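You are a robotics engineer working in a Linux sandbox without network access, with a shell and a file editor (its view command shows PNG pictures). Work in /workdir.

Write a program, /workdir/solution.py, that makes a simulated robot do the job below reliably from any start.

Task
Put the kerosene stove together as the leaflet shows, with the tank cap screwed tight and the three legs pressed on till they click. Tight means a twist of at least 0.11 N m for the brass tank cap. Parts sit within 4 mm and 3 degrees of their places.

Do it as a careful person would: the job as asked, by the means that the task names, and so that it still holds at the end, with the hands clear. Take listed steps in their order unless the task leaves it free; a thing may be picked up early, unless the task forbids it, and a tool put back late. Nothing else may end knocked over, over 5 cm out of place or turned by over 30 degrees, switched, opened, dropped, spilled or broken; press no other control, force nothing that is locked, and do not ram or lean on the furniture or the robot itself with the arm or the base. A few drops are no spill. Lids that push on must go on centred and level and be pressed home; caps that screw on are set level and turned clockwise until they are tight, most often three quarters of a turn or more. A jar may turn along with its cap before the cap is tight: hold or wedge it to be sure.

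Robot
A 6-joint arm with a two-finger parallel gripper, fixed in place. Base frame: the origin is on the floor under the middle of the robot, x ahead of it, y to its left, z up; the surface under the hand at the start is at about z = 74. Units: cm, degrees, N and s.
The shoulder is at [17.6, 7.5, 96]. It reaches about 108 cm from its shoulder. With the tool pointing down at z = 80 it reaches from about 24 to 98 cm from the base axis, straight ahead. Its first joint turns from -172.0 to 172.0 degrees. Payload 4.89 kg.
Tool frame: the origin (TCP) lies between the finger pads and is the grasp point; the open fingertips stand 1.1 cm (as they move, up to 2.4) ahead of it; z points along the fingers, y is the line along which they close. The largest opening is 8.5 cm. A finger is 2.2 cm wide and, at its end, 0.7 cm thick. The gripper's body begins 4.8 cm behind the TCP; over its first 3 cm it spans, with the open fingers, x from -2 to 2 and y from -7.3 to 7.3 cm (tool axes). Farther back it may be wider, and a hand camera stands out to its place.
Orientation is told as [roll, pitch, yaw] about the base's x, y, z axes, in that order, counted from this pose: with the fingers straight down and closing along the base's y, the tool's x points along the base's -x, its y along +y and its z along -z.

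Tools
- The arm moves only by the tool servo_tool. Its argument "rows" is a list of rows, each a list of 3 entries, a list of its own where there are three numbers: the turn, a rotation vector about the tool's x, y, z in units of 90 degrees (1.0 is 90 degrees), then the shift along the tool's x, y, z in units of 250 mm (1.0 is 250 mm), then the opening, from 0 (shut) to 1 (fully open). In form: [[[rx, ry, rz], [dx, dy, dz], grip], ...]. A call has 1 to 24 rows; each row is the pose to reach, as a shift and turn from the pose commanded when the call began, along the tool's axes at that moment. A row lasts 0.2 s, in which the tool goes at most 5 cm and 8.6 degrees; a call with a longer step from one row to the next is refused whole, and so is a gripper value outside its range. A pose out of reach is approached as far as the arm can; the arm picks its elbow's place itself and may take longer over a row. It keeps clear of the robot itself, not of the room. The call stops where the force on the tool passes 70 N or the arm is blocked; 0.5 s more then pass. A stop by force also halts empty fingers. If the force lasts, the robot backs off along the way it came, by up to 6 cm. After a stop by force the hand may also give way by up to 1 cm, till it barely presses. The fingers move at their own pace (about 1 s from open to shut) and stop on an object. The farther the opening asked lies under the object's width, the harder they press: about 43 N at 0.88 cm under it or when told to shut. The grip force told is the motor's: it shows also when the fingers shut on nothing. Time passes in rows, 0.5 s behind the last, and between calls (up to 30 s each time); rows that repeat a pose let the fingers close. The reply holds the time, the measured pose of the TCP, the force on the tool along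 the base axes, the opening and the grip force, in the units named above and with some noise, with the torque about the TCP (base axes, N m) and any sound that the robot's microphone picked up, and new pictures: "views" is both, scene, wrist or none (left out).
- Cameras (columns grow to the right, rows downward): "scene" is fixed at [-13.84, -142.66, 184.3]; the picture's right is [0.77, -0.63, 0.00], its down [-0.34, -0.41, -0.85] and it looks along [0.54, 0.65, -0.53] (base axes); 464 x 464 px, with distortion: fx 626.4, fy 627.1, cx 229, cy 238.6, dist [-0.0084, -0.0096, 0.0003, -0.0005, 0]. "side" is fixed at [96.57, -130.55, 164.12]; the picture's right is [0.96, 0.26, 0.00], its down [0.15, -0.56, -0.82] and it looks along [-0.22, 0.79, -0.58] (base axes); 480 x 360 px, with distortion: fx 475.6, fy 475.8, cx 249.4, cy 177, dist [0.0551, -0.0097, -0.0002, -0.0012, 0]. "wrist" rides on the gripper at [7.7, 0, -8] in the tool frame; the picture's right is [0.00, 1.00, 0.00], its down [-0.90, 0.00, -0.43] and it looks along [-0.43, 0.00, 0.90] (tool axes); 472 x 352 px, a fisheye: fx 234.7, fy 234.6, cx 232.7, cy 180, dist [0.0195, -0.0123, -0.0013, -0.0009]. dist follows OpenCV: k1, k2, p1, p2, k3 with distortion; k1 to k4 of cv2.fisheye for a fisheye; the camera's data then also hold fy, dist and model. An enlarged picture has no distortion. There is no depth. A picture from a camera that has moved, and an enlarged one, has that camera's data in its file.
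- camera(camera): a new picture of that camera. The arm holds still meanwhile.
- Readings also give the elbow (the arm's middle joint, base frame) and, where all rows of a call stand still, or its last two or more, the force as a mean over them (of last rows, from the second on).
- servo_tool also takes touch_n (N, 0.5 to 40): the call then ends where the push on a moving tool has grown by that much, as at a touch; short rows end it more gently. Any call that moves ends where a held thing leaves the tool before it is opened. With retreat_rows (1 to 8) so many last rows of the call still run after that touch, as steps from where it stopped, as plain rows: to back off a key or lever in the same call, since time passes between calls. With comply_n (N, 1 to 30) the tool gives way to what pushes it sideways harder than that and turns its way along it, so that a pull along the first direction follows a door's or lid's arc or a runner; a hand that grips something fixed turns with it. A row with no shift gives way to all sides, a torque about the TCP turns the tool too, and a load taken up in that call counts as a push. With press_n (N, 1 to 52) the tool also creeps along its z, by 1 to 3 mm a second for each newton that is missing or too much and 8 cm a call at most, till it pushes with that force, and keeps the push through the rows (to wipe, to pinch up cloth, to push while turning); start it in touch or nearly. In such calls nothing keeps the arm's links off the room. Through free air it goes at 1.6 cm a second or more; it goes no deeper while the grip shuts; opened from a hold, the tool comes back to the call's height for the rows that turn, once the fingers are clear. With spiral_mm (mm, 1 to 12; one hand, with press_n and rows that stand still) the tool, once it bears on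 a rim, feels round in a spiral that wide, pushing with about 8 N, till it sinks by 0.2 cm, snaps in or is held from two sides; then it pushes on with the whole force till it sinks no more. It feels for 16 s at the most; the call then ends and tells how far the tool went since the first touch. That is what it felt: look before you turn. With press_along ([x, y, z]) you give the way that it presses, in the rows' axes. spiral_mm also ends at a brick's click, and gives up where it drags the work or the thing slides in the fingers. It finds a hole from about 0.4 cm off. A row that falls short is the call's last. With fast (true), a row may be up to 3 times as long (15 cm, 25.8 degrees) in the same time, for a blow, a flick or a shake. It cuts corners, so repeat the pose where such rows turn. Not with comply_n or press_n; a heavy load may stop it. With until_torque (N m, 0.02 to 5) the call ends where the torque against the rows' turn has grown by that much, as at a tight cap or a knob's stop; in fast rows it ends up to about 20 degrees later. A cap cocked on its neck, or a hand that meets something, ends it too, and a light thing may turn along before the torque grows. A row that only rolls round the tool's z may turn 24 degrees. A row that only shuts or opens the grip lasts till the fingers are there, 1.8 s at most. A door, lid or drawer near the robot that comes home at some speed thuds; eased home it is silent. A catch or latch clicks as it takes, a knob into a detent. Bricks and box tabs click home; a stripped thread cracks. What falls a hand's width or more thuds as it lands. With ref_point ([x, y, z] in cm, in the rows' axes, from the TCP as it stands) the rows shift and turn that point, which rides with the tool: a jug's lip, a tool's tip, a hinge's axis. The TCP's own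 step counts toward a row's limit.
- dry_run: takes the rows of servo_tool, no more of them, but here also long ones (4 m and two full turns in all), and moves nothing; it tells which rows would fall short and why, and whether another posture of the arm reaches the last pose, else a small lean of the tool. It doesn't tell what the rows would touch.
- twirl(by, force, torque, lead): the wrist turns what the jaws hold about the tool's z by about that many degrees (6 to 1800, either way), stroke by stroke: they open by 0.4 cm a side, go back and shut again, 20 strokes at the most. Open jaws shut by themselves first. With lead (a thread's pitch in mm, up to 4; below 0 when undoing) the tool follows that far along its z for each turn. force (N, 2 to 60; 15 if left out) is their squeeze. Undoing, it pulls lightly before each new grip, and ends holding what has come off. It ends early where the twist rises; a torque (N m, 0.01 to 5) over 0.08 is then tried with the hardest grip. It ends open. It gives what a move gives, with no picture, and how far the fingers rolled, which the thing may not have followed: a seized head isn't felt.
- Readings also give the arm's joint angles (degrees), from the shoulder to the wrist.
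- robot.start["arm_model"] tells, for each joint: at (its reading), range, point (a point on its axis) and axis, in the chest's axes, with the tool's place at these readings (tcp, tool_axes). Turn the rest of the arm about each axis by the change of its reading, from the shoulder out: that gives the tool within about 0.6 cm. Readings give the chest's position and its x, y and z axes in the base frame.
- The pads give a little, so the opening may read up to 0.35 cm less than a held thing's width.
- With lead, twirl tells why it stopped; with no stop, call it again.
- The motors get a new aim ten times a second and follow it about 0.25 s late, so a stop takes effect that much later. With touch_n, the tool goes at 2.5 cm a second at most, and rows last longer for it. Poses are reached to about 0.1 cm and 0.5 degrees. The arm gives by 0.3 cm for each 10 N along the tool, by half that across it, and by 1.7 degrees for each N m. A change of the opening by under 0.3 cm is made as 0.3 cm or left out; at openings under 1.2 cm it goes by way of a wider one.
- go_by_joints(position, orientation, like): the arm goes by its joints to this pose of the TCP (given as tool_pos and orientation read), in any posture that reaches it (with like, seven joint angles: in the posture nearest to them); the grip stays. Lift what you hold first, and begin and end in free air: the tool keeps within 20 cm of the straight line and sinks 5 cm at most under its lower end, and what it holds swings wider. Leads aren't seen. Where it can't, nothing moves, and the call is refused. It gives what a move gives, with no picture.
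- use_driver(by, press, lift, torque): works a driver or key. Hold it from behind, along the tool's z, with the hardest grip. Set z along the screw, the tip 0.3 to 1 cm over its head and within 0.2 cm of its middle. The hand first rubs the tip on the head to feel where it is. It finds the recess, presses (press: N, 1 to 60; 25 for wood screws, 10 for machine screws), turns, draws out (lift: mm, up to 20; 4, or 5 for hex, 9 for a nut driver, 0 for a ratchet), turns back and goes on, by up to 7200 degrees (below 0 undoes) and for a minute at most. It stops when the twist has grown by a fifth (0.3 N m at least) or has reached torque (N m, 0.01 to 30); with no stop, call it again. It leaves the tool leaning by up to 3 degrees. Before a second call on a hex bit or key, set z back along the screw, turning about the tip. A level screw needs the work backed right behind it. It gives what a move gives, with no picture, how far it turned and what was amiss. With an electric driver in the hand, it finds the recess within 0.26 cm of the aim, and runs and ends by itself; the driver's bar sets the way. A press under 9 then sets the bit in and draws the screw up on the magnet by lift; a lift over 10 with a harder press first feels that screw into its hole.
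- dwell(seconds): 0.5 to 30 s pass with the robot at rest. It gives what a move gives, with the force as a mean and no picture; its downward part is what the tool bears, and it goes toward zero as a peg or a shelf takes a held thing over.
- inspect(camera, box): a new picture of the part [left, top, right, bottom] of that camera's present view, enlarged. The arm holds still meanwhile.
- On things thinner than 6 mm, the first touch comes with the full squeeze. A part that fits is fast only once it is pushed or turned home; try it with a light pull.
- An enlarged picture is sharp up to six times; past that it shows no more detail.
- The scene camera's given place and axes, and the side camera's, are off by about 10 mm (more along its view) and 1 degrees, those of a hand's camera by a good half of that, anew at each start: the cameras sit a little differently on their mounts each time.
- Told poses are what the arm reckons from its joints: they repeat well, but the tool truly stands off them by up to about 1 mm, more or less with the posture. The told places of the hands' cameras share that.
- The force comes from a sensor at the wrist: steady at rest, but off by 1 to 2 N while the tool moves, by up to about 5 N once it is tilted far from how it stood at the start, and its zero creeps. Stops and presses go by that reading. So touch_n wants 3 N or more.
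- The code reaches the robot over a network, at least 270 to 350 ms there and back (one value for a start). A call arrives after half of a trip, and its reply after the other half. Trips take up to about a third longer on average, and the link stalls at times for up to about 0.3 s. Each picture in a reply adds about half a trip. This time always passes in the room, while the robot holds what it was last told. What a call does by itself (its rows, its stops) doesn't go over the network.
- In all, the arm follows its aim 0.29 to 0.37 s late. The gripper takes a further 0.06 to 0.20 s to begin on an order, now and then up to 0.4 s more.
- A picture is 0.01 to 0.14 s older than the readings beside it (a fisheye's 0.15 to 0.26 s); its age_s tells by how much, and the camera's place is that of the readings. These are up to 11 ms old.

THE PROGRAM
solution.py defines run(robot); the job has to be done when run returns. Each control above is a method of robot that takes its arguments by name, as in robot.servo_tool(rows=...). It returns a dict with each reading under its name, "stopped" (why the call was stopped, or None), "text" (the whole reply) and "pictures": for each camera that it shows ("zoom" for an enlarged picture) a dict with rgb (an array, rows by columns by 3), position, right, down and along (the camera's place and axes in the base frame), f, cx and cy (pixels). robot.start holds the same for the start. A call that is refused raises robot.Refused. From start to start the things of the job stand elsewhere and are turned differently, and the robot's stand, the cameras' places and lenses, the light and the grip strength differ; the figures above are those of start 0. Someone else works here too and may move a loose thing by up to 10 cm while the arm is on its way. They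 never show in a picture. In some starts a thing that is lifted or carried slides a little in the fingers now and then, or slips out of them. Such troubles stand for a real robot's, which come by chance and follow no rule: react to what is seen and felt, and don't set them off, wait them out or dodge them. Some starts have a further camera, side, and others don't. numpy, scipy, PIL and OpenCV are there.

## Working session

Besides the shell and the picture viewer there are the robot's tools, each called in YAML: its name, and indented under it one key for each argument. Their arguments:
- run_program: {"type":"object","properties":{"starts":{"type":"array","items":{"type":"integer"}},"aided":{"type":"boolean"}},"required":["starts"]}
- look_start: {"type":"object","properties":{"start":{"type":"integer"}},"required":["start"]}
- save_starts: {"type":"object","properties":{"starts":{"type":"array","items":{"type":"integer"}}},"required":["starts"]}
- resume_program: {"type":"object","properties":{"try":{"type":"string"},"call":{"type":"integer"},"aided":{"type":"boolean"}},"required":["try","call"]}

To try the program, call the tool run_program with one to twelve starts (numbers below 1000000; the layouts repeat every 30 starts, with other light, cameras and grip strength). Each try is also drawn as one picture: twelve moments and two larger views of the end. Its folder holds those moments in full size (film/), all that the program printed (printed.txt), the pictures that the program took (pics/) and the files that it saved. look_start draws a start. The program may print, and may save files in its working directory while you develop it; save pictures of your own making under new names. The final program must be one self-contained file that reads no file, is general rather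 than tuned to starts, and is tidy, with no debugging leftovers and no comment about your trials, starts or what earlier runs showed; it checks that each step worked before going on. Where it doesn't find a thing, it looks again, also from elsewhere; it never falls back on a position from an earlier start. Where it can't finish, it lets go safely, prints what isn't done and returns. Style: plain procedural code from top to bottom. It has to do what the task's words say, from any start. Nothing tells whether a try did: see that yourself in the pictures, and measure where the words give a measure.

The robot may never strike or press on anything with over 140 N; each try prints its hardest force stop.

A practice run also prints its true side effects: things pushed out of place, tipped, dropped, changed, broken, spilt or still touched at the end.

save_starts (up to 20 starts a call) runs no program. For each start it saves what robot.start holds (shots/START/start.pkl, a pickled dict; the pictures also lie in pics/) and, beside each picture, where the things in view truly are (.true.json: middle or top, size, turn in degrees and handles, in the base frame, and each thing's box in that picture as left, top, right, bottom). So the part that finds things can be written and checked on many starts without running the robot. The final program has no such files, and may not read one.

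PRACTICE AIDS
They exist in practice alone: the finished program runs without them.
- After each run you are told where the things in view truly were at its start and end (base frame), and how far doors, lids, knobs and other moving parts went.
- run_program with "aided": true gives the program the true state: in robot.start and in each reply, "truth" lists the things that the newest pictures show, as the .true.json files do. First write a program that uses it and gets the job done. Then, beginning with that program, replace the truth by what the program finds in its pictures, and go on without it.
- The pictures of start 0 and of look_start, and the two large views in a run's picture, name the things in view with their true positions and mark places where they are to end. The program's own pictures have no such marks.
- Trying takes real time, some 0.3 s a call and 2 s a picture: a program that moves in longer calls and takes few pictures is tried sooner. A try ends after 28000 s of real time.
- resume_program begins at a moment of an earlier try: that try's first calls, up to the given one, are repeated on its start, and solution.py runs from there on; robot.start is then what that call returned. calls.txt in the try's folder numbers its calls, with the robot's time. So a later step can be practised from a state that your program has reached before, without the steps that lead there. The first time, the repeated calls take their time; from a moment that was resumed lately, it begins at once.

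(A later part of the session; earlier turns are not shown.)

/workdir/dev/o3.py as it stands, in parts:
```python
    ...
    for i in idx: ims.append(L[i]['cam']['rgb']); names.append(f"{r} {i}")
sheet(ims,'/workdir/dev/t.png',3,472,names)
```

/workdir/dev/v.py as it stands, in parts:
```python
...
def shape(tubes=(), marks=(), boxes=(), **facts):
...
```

run_program:
  starts: [1021,1233,1444,1656,1868,2080,2291,2504,2716,2928,3141,3355]

```text
start 1021: the program ran to its end; ended at 624 s after 282 calls; force stops 0; side effects: none; picture: runs/049_start1021/film.png
truly, at the start (base frame, cm): stove tank middle [70.0, 0.0, 79.1], turned -90.0 degrees; narrow flame sleeve middle [54.9, -31.5, 77.3], turned -87.0 degrees; wide flame sleeve middle [50.2, -45.7, 78.1], turned 128.0 degrees; heat jacket middle [80.6, -49.4, 78.9], turned 155.0 degrees; flame spreader middle [48.6, -11.5, 75.1], turned -52.0 degrees; stove top ring middle [77.2, 31.3, 74.8], turned -76.0 degrees; pan support middle [79.0, -23.5, 75.6], turned -45.0 degrees; brass tank cap middle [55.2, 46.4, 74.7], turned 81.0 degrees; stove leg middle [52.9, 29.8, 82.6], turned -93.0 degrees; stove leg middle [52.6, 24.0, 82.6], turned -93.0 degrees; stove leg middle [52.2, 18.2, 82.6], turned -93.0 degrees
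truly, at the end (base frame, cm): stove tank middle [69.7, -0.7, 79.1], turned -96.0 degrees; narrow flame sleeve middle [69.8, -0.7, 86.7], turned -43.0 degrees; wide flame sleeve middle [69.8, -0.6, 87.5], turned -171.0 degrees; heat jacket middle [69.8, -0.6, 88.3], turned -161.0 degrees; flame spreader middle [69.7, -0.8, 90.5], turned -29.0 degrees; stove top ring middle [69.8, -0.8, 93.0], turned -96.0 degrees; pan support middle [69.8, -0.8, 94.1], turned -5.0 degrees; brass tank cap middle [59.4, -1.5, 81.2], turned 45.0 degrees; stove leg middle [63.5, -9.5, 86.2], turned -54.0 degrees; stove leg middle [65.3, 9.2, 86.2], turned 125.0 degrees; stove leg middle [80.5, -1.7, 86.2], turned -124.0 degrees; stove leaflet middle [100.6, -2.5, 87.3], turned -91.0 degrees
Fitted the cap.
Fitted the narrow sleeve.
Fitted the spreader.
Fitted the wide sleeve.
Fitted the jacket.
Fitted the leg 1.
Fitted the leg 2.
Fitted the leg 3.
Fitted the top ring.
Fitted the pan support.
The stove is put together.

start 1233: the program ran to its end; ended at 662 s after 287 calls; force stops 0; side effects: none; picture: runs/049_start1233/film.png
truly, at the start (base frame, cm): stove tank middle [75.0, 0.0, 79.1], turned -90.0 degrees; narrow flame sleeve middle [66.5, -28.4, 77.3], turned -87.0 degrees; wide flame sleeve middle [55.4, -45.2, 78.1], turned 29.0 degrees; heat jacket middle [83.6, -47.3, 78.9], turned 173.0 degrees; flame spreader middle [47.0, -13.7, 75.1], turned 148.0 degrees; stove top ring middle [84.3, 32.1, 74.8], turned -83.0 degrees; pan support middle [83.2, -25.5, 75.6], turned 100.0 degrees; brass tank cap middle [61.2, 41.6, 74.7], turned -48.0 degrees; stove leg middle [52.0, 28.2, 82.6], turned -73.0 degrees; stove leg middle [53.7, 22.6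, 82.6], turned -73.0 degrees; stove leg middle [55.4, 17.1, 82.6], turned -73.0 degrees; peg board middle [53.7, 22.6, 75.4], turned -73.0 degrees; stove leaflet middle [106.0, -1.5, 87.3], turned -88.0 degrees
truly, at the end (base frame, cm): stove tank middle [75.2, -0.6, 79.1], turned -94.0 degrees; narrow flame sleeve middle [75.3, -0.6, 86.7], turned -59.0 degrees; wide flame sleeve middle [75.2, -0.5, 87.5], turned 88.0 degrees; heat jacket middle [75.2, -0.5, 88.3], turned -128.0 degrees; flame spreader middle [75.3, -0.6, 90.5], turned 179.0 degrees; stove top ring middle [75.2, -0.5, 93.0], turned -94.0 degrees; pan support middle [75.2, -0.5, 94.1], turned 176.0 degrees; brass tank cap middle [64.9, -1.6, 81.2], turned -75.0 degrees; stove leg middle [69.1, -9.5, 86.2], turned -31.0 degrees; stove leg middle [70.6, 9.2, 86.2], turned -77.0 degrees; stove leg middle [86.0, -1.4, 86.2], turned 33.0 degrees; stove leaflet middle [106.0, -1.5, 87.3], turned -88.0 degrees
Fitted the cap.
Fitted the narrow sleeve.
Fitted the spreader.
Fitted the wide sleeve.
Fitted the jacket.
Fitted the leg 1.
Fitted the leg 2.
Fitted the leg 3.
Fitted the top ring.
Fitted the pan support.
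The stove is put together.

start 1444: the program ran to its end; ended at 635 s after 286 calls; force stops 0; side effects: none; picture: runs/049_start1444/film.png
truly, at the start (base frame, cm): stove tank middle [70.0, -5.0, 79.1], turned -90.0 degrees; narrow flame sleeve middle [54.6, -31.6, 77.3], turned -8.0 degrees; wide flame sleeve middle [62.0, -53.9, 78.1], turned -160.0 degrees; heat jacket middle [79.1, -51.6, 78.9], turned -108.0 degrees; flame spreader middle [45.8, -4.7, 75.1], turned 34.0 degrees; stove top ring middle [80.7, 27.3, 74.8], turned -80.0 degrees; pan support middle [79.0, -28.5, 75.6], turned -45.0 degrees; brass tank cap middle [52.2, 46.0, 74.7], turned 73.0 degrees; stove leg middle [59.1, 25.3, 82.6], turned -93.0 degrees; stove leg middle [58.8, 19.6, 82.6], turned -93.0 degrees; stove leg middle [58.5, 13.8, 82.6], turned -93.0 degrees
truly, at the end (base frame, cm): stove tank middle [70.3, -5.9, 79.1], turned -94.0 degrees; narrow flame sleeve middle [70.3, -5.9, 86.7], turned 38.0 degrees; wide flame sleeve middle [70.3, -5.9, 87.5], turned -101.0 degrees; heat jacket middle [70.3, -5.8, 88.3], turned -63.0 degrees; flame spreader middle [70.3, -5.8, 90.5], turned 46.0 degrees; stove top ring middle [70.3, -6.0, 93.0], turned -94.0 degrees; pan support middle [70.3, -6.0, 94.1], turned -5.0 degrees; brass tank cap middle [59.9, -6.9, 81.2], turned 41.0 degrees; stove leg middle [64.2, -14.8, 86.2], turned -52.0 degrees; stove leg middle [65.6, 3.8, 86.2], turned 126.0 degrees; stove leg middle [81.1, -6.7, 86.2], turned -124.0 degrees; stove leaflet middle [101.3, -11.1, 87.3], turned -91.0 degrees; peg board middle [58.8, 19.6, 75.4], turned -93.0 degrees
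Fitted the cap.
Fitted the narrow sleeve.
Fitted the spreader.
Fitted the wide sleeve.
Fitted the jacket.
Fitted the leg 1.
Fitted the leg 2.
Fitted the leg 3.
Fitted the top ring.
Fitted the pan support.
The stove is put together.

start 1656: the program ran to its end; ended at 706 s after 309 calls; force stops 0; side effects: none; picture: runs/049_start1656/film.png
truly, at the start (base frame, cm): stove tank middle [65.0, -5.0, 79.1], turned -90.0 degrees; narrow flame sleeve middle [45.4, -38.5, 77.3], turned -148.0 degrees; wide flame sleeve middle [49.7, -55.3, 78.1], turned 26.0 degrees; heat jacket middle [74.1, -56.3, 78.9], turned 65.0 degrees; flame spreader middle [52.8, -24.0, 75.1], turned -73.0 degrees; stove top ring middle [70.0, 26.6, 74.8], turned -79.0 degrees; pan support middle [74.0, -28.5, 75.6], turned -45.0 degrees; brass tank cap middle [67.1, 47.2, 74.7], turned 102.0 degrees; stove leg middle [47.5, 25.7, 82.6], turned -93.0 degrees; stove leg middle [47.2, 19.9, 82.6], turned -93.0 degrees; stove leg middle [46.9, 14.1, 82.6], turned -93.0 degrees
truly, at the end (base frame, cm): stove tank middle [64.9, -5.1, 79.1], turned -90.0 degrees; narrow flame sleeve middle [65.0, -5.1, 86.7], turned -84.0 degrees; wide flame sleeve middle [64.9, -5.1, 87.5], turned 81.0 degrees; heat jacket middle [65.0, -5.1, 88.3], turned 110.0 degrees; flame spreader middle [65.0, -5.1, 90.5], turned -29.0 degrees; stove top ring middle [64.9, -5.1, 93.0], turned -90.0 degrees; pan support middle [64.8, -5.3, 94.1], turned -90.0 degrees; brass tank cap middle [54.7, -6.9, 81.2], turned 75.0 degrees; stove leg middle [59.6, -14.5, 86.2], turned -48.0 degrees; stove leg middle [59.4, 4.2, 86.2], turned 130.0 degrees; stove leg middle [75.7, -5.0, 86.2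], turned -118.0 degrees; stove leaflet middle [94.9, -5.0, 87.3], turned -90.0 degrees
Fitted the cap.
Fitted the narrow sleeve.
Fitted the spreader.
Fitted the wide sleeve.
Fitted the jacket.
Fitted the leg 1.
Fitted the leg 2.
Fitted the leg 3.
Again: the top ring does not sit square in the fingers.
Fitted the top ring.
Fitted the pan support.
The stove is put together.

start 1868: the program ran to its end; ended at 658 s after 295 calls; force stops 0; side effects: none; picture: runs/049_start1868/film.png
truly, at the start (base frame, cm): stove tank middle [70.0, -5.0, 79.1], turned -90.0 degrees; narrow flame sleeve middle [59.2, -26.5, 77.3], turned -87.0 degrees; wide flame sleeve middle [66.5, -50.6, 78.1], turned 68.0 degrees; heat jacket middle [88.4, -52.9, 78.9], turned 144.0 degrees; flame spreader middle [41.4, -21.3, 75.1], turned 81.0 degrees; stove top ring middle [76.1, 25.2, 74.8], turned -87.0 degrees; pan support middle [79.0, -28.5, 75.6], turned -45.0 degrees; brass tank cap middle [37.7, 14.2, 74.7], turned 97.0 degrees; stove leg middle [59.5, 28.3, 82.6], turned -90.0 degrees; stove leg middle [59.5, 22.5, 82.6], turned -90.0 degrees; stove leg middle [59.5, 16.7, 82.6], turned -90.0 degrees
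truly, at the end (base frame, cm): stove tank middle [70.1, -5.4, 79.1], turned -92.0 degrees; narrow flame sleeve middle [70.1, -5.3, 86.7], turned -43.0 degrees; wide flame sleeve middle [70.2, -5.3, 87.5], turned 112.0 degrees; heat jacket middle [70.2, -5.3, 88.3], turned -92.0 degrees; flame spreader middle [70.1, -5.4, 90.5], turned 119.0 degrees; stove top ring middle [70.1, -5.5, 93.0], turned -91.0 degrees; pan support middle [70.2, -5.4, 94.1], turned -1.0 degrees; brass tank cap middle [59.8, -6.9, 81.2], turned 87.0 degrees; stove leg middle [64.4, -14.6, 86.2], turned -46.0 degrees; stove leg middle [65.0, 4.1, 86.2], turned 133.0 degrees; stove leg middle [80.9, -5.7, 86.2], turned -118.0 degrees; stove leaflet middle [101.0, -5.0, 87.3], turned -90.0 degrees; peg board middle [59.5, 22.5, 75.4], turned -90.0 degrees
Fitted the cap.
Fitted the narrow sleeve.
Fitted the spreader.
Fitted the wide sleeve.
Fitted the jacket.
Fitted the leg 1.
Fitted the leg 2.
Fitted the leg 3.
Fitted the top ring.
Fitted the pan support.
The stove is put together.

start 2080: the program ran to its end; ended at 633 s after 287 calls; force stops 0; side effects: none; picture: runs/049_start2080/film.png
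truly, at the start (base frame, cm): stove tank middle [70.0, 5.0, 79.1], turned -90.0 degrees; narrow flame sleeve middle [52.5, -24.0, 77.3], turned 175.0 degrees; wide flame sleeve middle [57.4, -43.3, 78.1], turned -149.0 degrees; heat jacket middle [89.1, -44.5, 78.9], turned -94.0 degrees; flame spreader middle [43.0, 0.9, 75.1], turned -87.0 degrees; stove top ring middle [78.0, 34.0, 74.8], turned -70.0 degrees; pan support middle [76.7, -19.6, 75.6], turned -46.0 degrees; brass tank cap middle [62.4, 53.7, 74.7], turned 62.0 degrees; stove leg middle [49.8, 31.0, 82.6], turned -121.0 degrees; stove leg middle [46.8, 26.1, 82.6], turned -121.0 degrees; stove leg middle [43.8, 21.1, 82.6], turned -121.0 degrees; peg board middle [46.8, 26.1, 75.4], turned -121.0 degrees
truly, at the end (base frame, cm): stove tank middle [70.0, 5.1, 79.1], turned -90.0 degrees; narrow flame sleeve middle [70.0, 5.1, 86.7], turned -139.0 degrees; wide flame sleeve middle [70.1, 5.0, 87.5], turned -102.0 degrees; heat jacket middle [70.0, 5.1, 88.3], turned -5.0 degrees; flame spreader middle [69.9, 5.0, 90.5], turned -75.0 degrees; stove top ring middle [70.0, 5.0, 93.0], turned -89.0 degrees; pan support middle [70.0, 5.0, 94.1], turned -90.0 degrees; brass tank cap middle [59.8, 3.2, 81.2], turned 40.0 degrees; stove leg middle [64.7, -4.3, 86.2], turned -91.0 degrees; stove leg middle [64.6, 14.4, 86.2], turned 133.0 degrees; stove leg middle [80.8, 5.1, 86.2], turned -117.0 degrees; stove leaflet middle [100.7, 7.7, 87.3], turned -91.0 degrees
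Fitted the cap.
Fitted the narrow sleeve.
Fitted the spreader.
Fitted the wide sleeve.
Fitted the jacket.
Fitted the leg 1.
Fitted the leg 2.
Fitted the leg 3.
Fitted the top ring.
Fitted the pan support.
The stove is put together.

start 2291: the program ran to its end; ended at 623 s after 292 calls; force stops 0; side effects: none; picture: runs/049_start2291/film.png
truly, at the start (base frame, cm): stove tank middle [70.0, -10.0, 79.1], turned -90.0 degrees; narrow flame sleeve middle [49.4, -9.9, 77.3], turned -155.0 degrees; wide flame sleeve middle [53.6, -47.8, 78.1], turned 81.0 degrees; heat jacket middle [74.0, -58.1, 78.9], turned 151.0 degrees; flame spreader middle [49.4, -24.6, 75.1], turned 50.0 degrees; stove top ring middle [73.6, 31.8, 74.8], turned -81.0 degrees; pan support middle [79.0, -33.5, 75.6], turned -45.0 degrees; brass tank cap middle [47.7, 34.5, 74.7], turned 178.0 degrees; stove leg middle [52.0, 17.9, 82.6], turned -119.0 degrees; stove leg middle [49.1, 12.9, 82.6], turned -119.0 degrees; stove leg middle [46.3, 7.8, 82.6], turned -119.0 degrees; peg board middle [49.1, 12.9, 75.4], turned -119.0 degrees
truly, at the end (base frame, cm): stove tank middle [70.1, -10.0, 79.1], turned -90.0 degrees; narrow flame sleeve middle [70.1, -10.0, 86.7], turned -140.0 degrees; wide flame sleeve middle [70.1, -9.9, 87.5], turned 139.0 degrees; heat jacket middle [70.1, -9.9, 88.3], turned -151.0 degrees; flame spreader middle [70.1, -10.0, 90.5], turned 90.0 degrees; stove top ring middle [70.1, -9.8, 93.0], turned -90.0 degrees; pan support middle [70.1, -9.9, 94.1], turned -90.0 degrees; brass tank cap middle [59.9, -11.8, 81.2], turned 150.0 degrees; stove leg middle [64.7, -19.3, 86.2], turned -75.0 degrees; stove leg middle [64.7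, -0.6, 86.2], turned 135.0 degrees; stove leg middle [80.9, -10.0, 86.2], turned -115.0 degrees; stove leaflet middle [101.3, -10.7, 87.3], turned -91.0 degrees
Fitted the cap.
Again: the narrow sleeve is no longer where it was seen.
Fitted the narrow sleeve.
Fitted the spreader.
Fitted the wide sleeve.
Fitted the jacket.
Fitted the leg 1.
Fitted the leg 2.
Fitted the leg 3.
Fitted the top ring.
Fitted the pan support.
The stove is put together.

start 2504: the program ran to its end; ended at 699 s after 297 calls; force stops 0; side effects: none; picture: runs/049_start2504/film.png
truly, at the start (base frame, cm): stove tank middle [66.9, -1.1, 79.1], turned -90.0 degrees; narrow flame sleeve middle [51.8, -28.9, 77.3], turned -173.0 degrees; wide flame sleeve middle [59.0, -55.8, 78.1], turned 6.0 degrees; heat jacket middle [77.6, -53.1, 78.9], turned 74.0 degrees; flame spreader middle [45.5, -7.4, 75.1], turned -13.0 degrees; stove top ring middle [72.9, 37.2, 74.8], turned 7.0 degrees; pan support middle [72.6, -29.3, 75.6], turned -50.0 degrees; brass tank cap middle [42.3, 15.9, 74.7], turned 166.0 degrees; stove leg middle [52.5, 29.6, 82.6], turned -90.0 degrees; stove leg middle [52.5, 23.8, 82.6], turned -90.0 degrees; stove leg middle [52.4, 18.0, 82.6], turned -90.0 degrees
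truly, at the end (base frame, cm): stove tank middle [66.6, -2.0, 79.1], turned -91.0 degrees; narrow flame sleeve middle [66.7, -2.0, 86.7], turned -127.0 degrees; wide flame sleeve middle [66.7, -1.9, 87.5], turned 68.0 degrees; heat jacket middle [66.7, -1.9, 88.3], turned 119.0 degrees; flame spreader middle [66.7, -1.9, 90.5], turned 15.0 degrees; stove top ring middle [66.6, -1.9, 93.0], turned 29.0 degrees; pan support middle [66.6, -2.0, 94.1], turned -1.0 degrees; brass tank cap middle [56.3, -3.6, 81.2], turned -159.0 degrees; stove leg middle [61.0, -11.2, 86.2], turned -45.0 degrees; stove leg middle [61.5, 7.5, 86.2], turned 132.0 degrees; stove leg middle [77.4, -2.3, 86.2], turned -117.0 degrees; stove leaflet middle [95.0, -6.3, 87.3], turned -90.0 degrees; peg board middle [52.4, 23.9, 75.4], turned -90.0 degrees
Fitted the cap.
Fitted the narrow sleeve.
Fitted the spreader.
Fitted the wide sleeve.
Fitted the jacket.
Fitted the leg 1.
Fitted the leg 2.
Fitted the leg 3.
Fitted the top ring.
Fitted the pan support.
The stove is put together.

start 2716: the program ran to its end; ended at 669 s after 296 calls; force stops 0; side effects: none; picture: runs/049_start2716/film.png
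truly, at the start (base frame, cm): stove tank middle [73.0, -3.3, 79.1], turned -86.0 degrees; narrow flame sleeve middle [59.3, -39.7, 77.3], turned -101.0 degrees; wide flame sleeve middle [62.3, -58.0, 78.1], turned -47.0 degrees; heat jacket middle [82.3, -50.2, 78.9], turned -91.0 degrees; flame spreader middle [53.5, -2.4, 75.1], turned -177.0 degrees; stove top ring middle [84.1, 34.7, 74.8], turned 167.0 degrees; pan support middle [79.0, -28.5, 75.6], turned -45.0 degrees; brass tank cap middle [44.7, 9.7, 74.7], turned 108.0 degrees; stove leg middle [59.5, 28.3, 82.6], turned -90.0 degrees; stove leg middle [59.5, 22.5, 82.6], turned -90.0 degrees; stove leg middle [59.5, 16.7, 82.6], turned -90.0 degrees
truly, at the end (base frame, cm): stove tank middle [73.3, -3.6, 79.1], turned -88.0 degrees; narrow flame sleeve middle [73.4, -3.5, 86.7], turned -55.0 degrees; wide flame sleeve middle [73.3, -3.5, 87.5], turned 16.0 degrees; heat jacket middle [73.4, -3.5, 88.3], turned -31.0 degrees; flame spreader middle [73.4, -3.6, 90.5], turned -165.0 degrees; stove top ring middle [73.3, -3.6, 93.0], turned 152.0 degrees; pan support middle [73.3, -3.6, 94.1], turned -88.0 degrees; brass tank cap middle [63.2, -5.8, 81.2], turned 114.0 degrees; stove leg middle [68.3, -13.1, 86.2], turned -42.0 degrees; stove leg middle [67.6, 5.6, 86.2], turned 136.0 degrees; stove leg middle [84.1, -3.1, 86.2], turned -113.0 degrees; stove leaflet middle [99.9, -5.0, 87.3], turned -90.0 degrees; peg board middle [59.5, 22.5, 75.4], turned -90.0 degrees
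Fitted the cap.
Fitted the narrow sleeve.
Fitted the spreader.
Fitted the wide sleeve.
Fitted the jacket.
Fitted the leg 1.
Fitted the leg 2.
Fitted the leg 3.
Again: the top ring is no longer where it was seen.
Fitted the top ring.
Fitted the pan support.
The stove is put together.

start 2928: the program ran to its end; ended at 718 s after 313 calls; force stops 0; side effects: none; picture: runs/049_start2928/film.png
truly, at the start (base frame, cm): stove tank middle [65.0, -10.0, 79.1], turned -90.0 degrees; narrow flame sleeve middle [53.8, -39.7, 77.3], turned 136.0 degrees; wide flame sleeve middle [67.7, -57.3, 78.1], turned 36.0 degrees; heat jacket middle [84.7, -58.5, 78.9], turned 95.0 degrees; flame spreader middle [42.0, -7.3, 75.1], turned -41.0 degrees; stove top ring middle [74.1, 20.6, 74.8], turned -71.0 degrees; pan support middle [74.0, -33.5, 75.6], turned -45.0 degrees; brass tank cap middle [38.7, 3.2, 74.7], turned -134.0 degrees; stove leg middle [54.5, 23.3, 82.6], turned -90.0 degrees; stove leg middle [54.5, 17.5, 82.6], turned -90.0 degrees; stove leg middle [54.5, 11.7, 82.6], turned -90.0 degrees
truly, at the end (base frame, cm): stove tank middle [65.0, -10.0, 79.1], turned -90.0 degrees; narrow flame sleeve middle [65.0, -10.0, 86.7], turned -173.0 degrees; wide flame sleeve middle [65.1, -10.0, 87.5], turned 97.0 degrees; heat jacket middle [65.1, -10.0, 88.3], turned -138.0 degrees; flame spreader middle [64.9, -10.0, 90.5], turned -14.0 degrees; stove top ring middle [65.0, -10.0, 93.0], turned -90.0 degrees; pan support middle [65.1, -9.9, 94.1], turned -1.0 degrees; brass tank cap middle [54.8, -11.7, 81.2], turned -121.0 degrees; stove leg middle [59.6, -19.3, 86.2], turned -45.0 degrees; stove leg middle [59.7, -0.6, 86.2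], turned 133.0 degrees; stove leg middle [75.8, -10.0, 86.2], turned -116.0 degrees; stove leaflet middle [95.7, -12.0, 87.3], turned -89.0 degrees; peg board middle [54.5, 17.5, 75.4], turned -90.0 degrees
Again: the cap left the fingers.
Fitted the cap.
Fitted the narrow sleeve.
Fitted the spreader.
Fitted the wide sleeve.
Fitted the jacket.
Fitted the leg 1.
Fitted the leg 2.
Fitted the leg 3.
Fitted the top ring.
Fitted the pan support.
The stove is put together.

start 3141: the program ran to its end; ended at 649 s after 292 calls; force stops 0; side effects: none; picture: runs/049_start3141/film.png
truly, at the start (base frame, cm): stove tank middle [70.1, 8.1, 79.1], turned -92.0 degrees; narrow flame sleeve middle [51.5, -22.8, 77.3], turned -113.0 degrees; wide flame sleeve middle [64.8, -44.3, 78.1], turned 177.0 degrees; heat jacket middle [83.7, -44.3, 78.9], turned -68.0 degrees; flame spreader middle [49.8, -6.3, 75.1], turned -43.0 degrees; stove top ring middle [86.4, 44.7, 74.8], turned 25.0 degrees; pan support middle [75.0, -20.2, 75.6], turned -39.0 degrees; brass tank cap middle [66.6, 49.4, 74.7], turned 67.0 degrees; stove leg middle [51.2, 39.3, 82.6], turned -82.0 degrees; stove leg middle [52.0, 33.6, 82.6], turned -82.0 degrees; stove leg middle [52.8, 27.8, 82.6], turned -82.0 degrees; peg board middle [52.0, 33.6, 75.4], turned -82.0 degrees
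truly, at the end (base frame, cm): stove tank middle [70.1, 7.2, 79.1], turned -95.0 degrees; narrow flame sleeve middle [70.0, 7.2, 86.7], turned -68.0 degrees; wide flame sleeve middle [70.1, 7.2, 87.5], turned -136.0 degrees; heat jacket middle [70.1, 7.2, 88.3], turned -23.0 degrees; flame spreader middle [70.0, 7.2, 90.5], turned -28.0 degrees; stove top ring middle [70.1, 7.2, 93.0], turned 24.0 degrees; pan support middle [70.1, 7.2, 94.1], turned -6.0 degrees; brass tank cap middle [59.7, 6.4, 81.2], turned 37.0 degrees; stove leg middle [63.8, -1.6, 86.2], turned -59.0 degrees; stove leg middle [65.6, 17.0, 86.2], turned 123.0 degrees; stove leg middle [80.8, 6.1, 86.2], turned -127.0 degrees; stove leaflet middle [100.3, 3.9, 87.3], turned -90.0 degrees
Fitted the cap.
Fitted the narrow sleeve.
Fitted the spreader.
Fitted the wide sleeve.
Fitted the jacket.
Fitted the leg 1.
Fitted the leg 2.
Fitted the leg 3.
Fitted the top ring.
Fitted the pan support.
The stove is put together.

start 3355: the program ran to its end; ended at 671 s after 292 calls; force stops 0; side effects: none; picture: runs/049_start3355/film.png
truly, at the start (base frame, cm): stove tank middle [65.0, 5.0, 79.1], turned -90.0 degrees; narrow flame sleeve middle [44.4, -25.2, 77.3], turned 79.0 degrees; wide flame sleeve middle [47.5, -39.3, 78.1], turned -171.0 degrees; heat jacket middle [72.8, -44.4, 78.9], turned -8.0 degrees; flame spreader middle [40.3, -7.5, 75.1], turned 104.0 degrees; stove top ring middle [64.1, 37.4, 74.8], turned -82.0 degrees; pan support middle [74.0, -18.5, 75.6], turned -45.0 degrees; brass tank cap middle [45.2, 45.1, 74.7], turned 108.0 degrees; stove leg middle [43.2, 25.9, 82.6], turned -100.0 degrees; stove leg middle [42.2, 20.2, 82.6], turned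 -100.0 degrees; stove leg middle [41.2, 14.5, 82.6], turned -100.0 degrees; peg board middle [42.2, 20.2, 75.4], turned -100.0 degrees
truly, at the end (base frame, cm): stove tank middle [64.8, 4.3, 79.1], turned -94.0 degrees; narrow flame sleeve middle [64.8, 4.3, 86.7], turned 124.0 degrees; wide flame sleeve middle [64.8, 4.3, 87.5], turned -109.0 degrees; heat jacket middle [64.8, 4.3, 88.3], turned 36.0 degrees; flame spreader middle [64.7, 4.3, 90.5], turned 136.0 degrees; stove top ring middle [64.8, 4.3, 93.0], turned -94.0 degrees; pan support middle [64.8, 4.3, 94.1], turned -4.0 degrees; brass tank cap middle [54.5, 3.3, 81.2], turned 83.0 degrees; stove leg middle [58.7, -4.6, 86.2], turned -75.0 degrees; stove leg middle [60.2, 14.0, 86.2], turned 135.0 degrees; stove leg middle [75.6, 3.5, 86.2], turned -115.0 degrees; stove leaflet middle [95.0, 0.7, 87.3], turned -90.0 degrees; peg board middle [42.2, 20.2, 75.4], turned -100.0 degrees
Fitted the cap.
Fitted the narrow sleeve.
Fitted the spreader.
Fitted the wide sleeve.
Fitted the jacket.
Fitted the leg 1.
Fitted the leg 2.
Fitted the leg 3.
Fitted the top ring.
Fitted the pan support.
The stove is put together.
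```

```bash
cd /workdir; md5sum solution.py runs/048_start204/solution.py runs/049_start3355/solution.py; grep -h Again runs/04[89]_start*/printed.txt | sort | uniq -c; python3 - <<'E'
import cv2,numpy as np,glob
ims=[]
for s in [1021,1233,1444,1656,1868,2080,2291,2504,2716,2928,3141,3355]:
    f=sorted(glob.glob(f'/workdir/runs/049_start{s}/film/11_*.png'))[0]
    a=cv2.imread(f); a=cv2.resize(a,(350,int(350*a.shape[0]/a.shape[1])),interpolation=cv2.INTER_AREA)
    c=np.zeros((350,350,3),np.uint8); c[:a.shape[0]]=a[:350]; cv2.putText(c,str(s),(5,340),0,0.8,(255,255,255),2); ims.append(c)
cv2.imwrite('/workdir/dev/t.png',np.vstack([np.hstack(ims[i:i+4]) for i in (0,4,8)]))
E
```

```text
6a54b9e239102341d91fda42bf77c52d  solution.py
6a54b9e239102341d91fda42bf77c52d  runs/048_start204/solution.py
6a54b9e239102341d91fda42bf77c52d  runs/049_start3355/solution.py
      1 Again: the cap does not sit square in the fingers.
      1 Again: the cap is no longer where it was seen.
      1 Again: the cap left the fingers.
      1 Again: the jacket is no longer where it was seen.
      3 Again: the narrow sleeve is no longer where it was seen.
      1 Again: the spreader is no longer where it was seen.
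      1 Again: the top ring does not sit square in the fingers.
      1 Again: the top ring is no longer where it was seen.
      2 Again: the wide sleeve left the fingers.
```

View /workdir/dev/t.png

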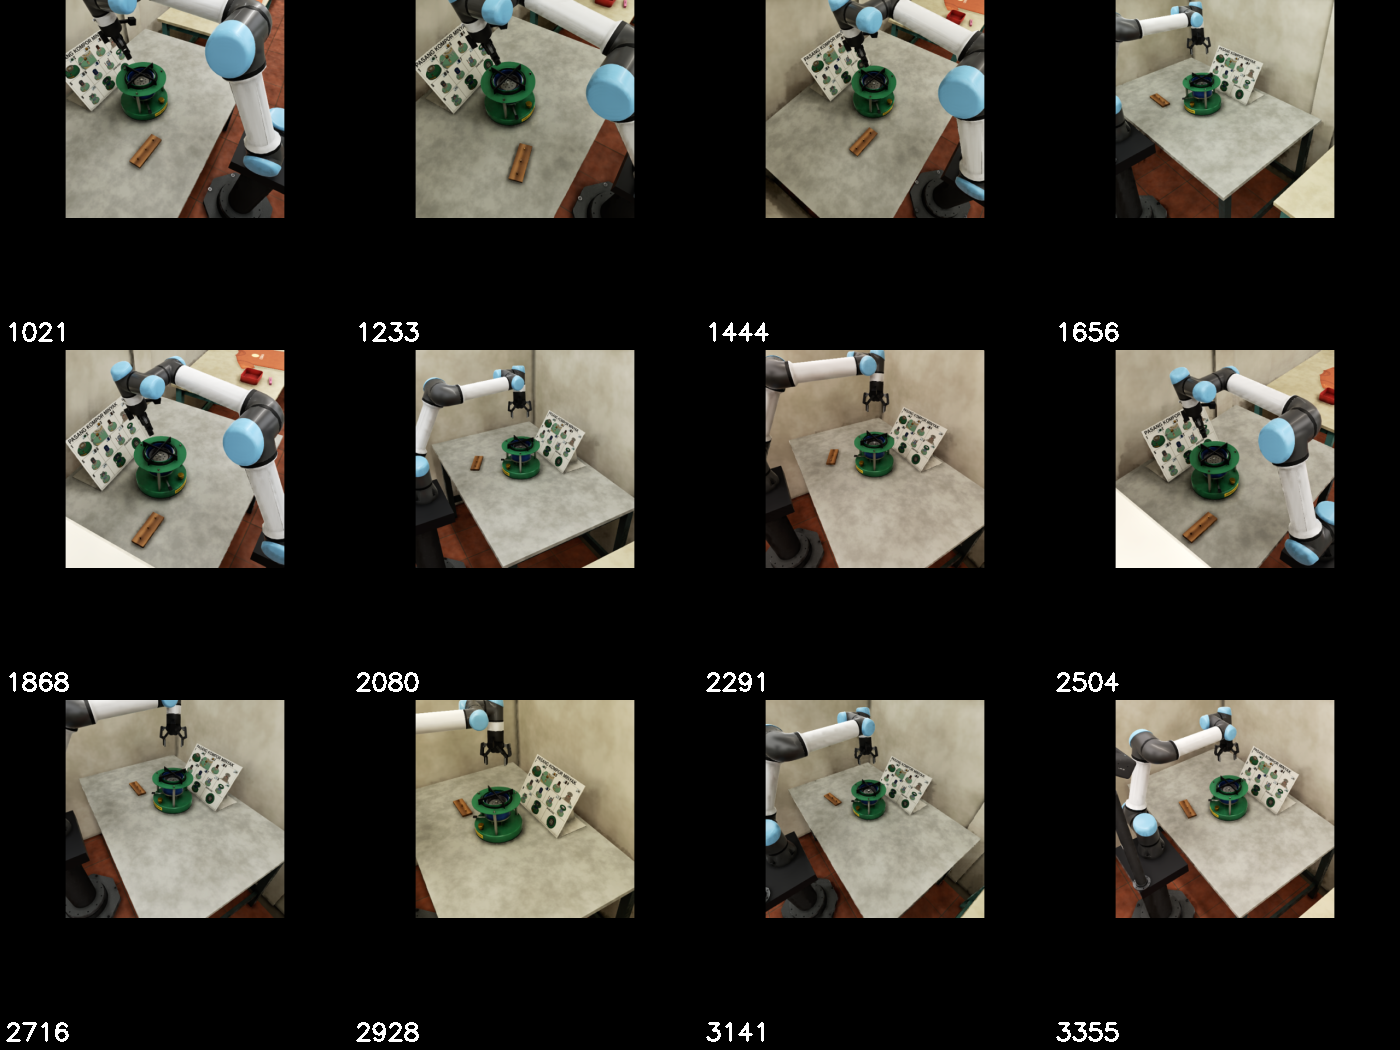

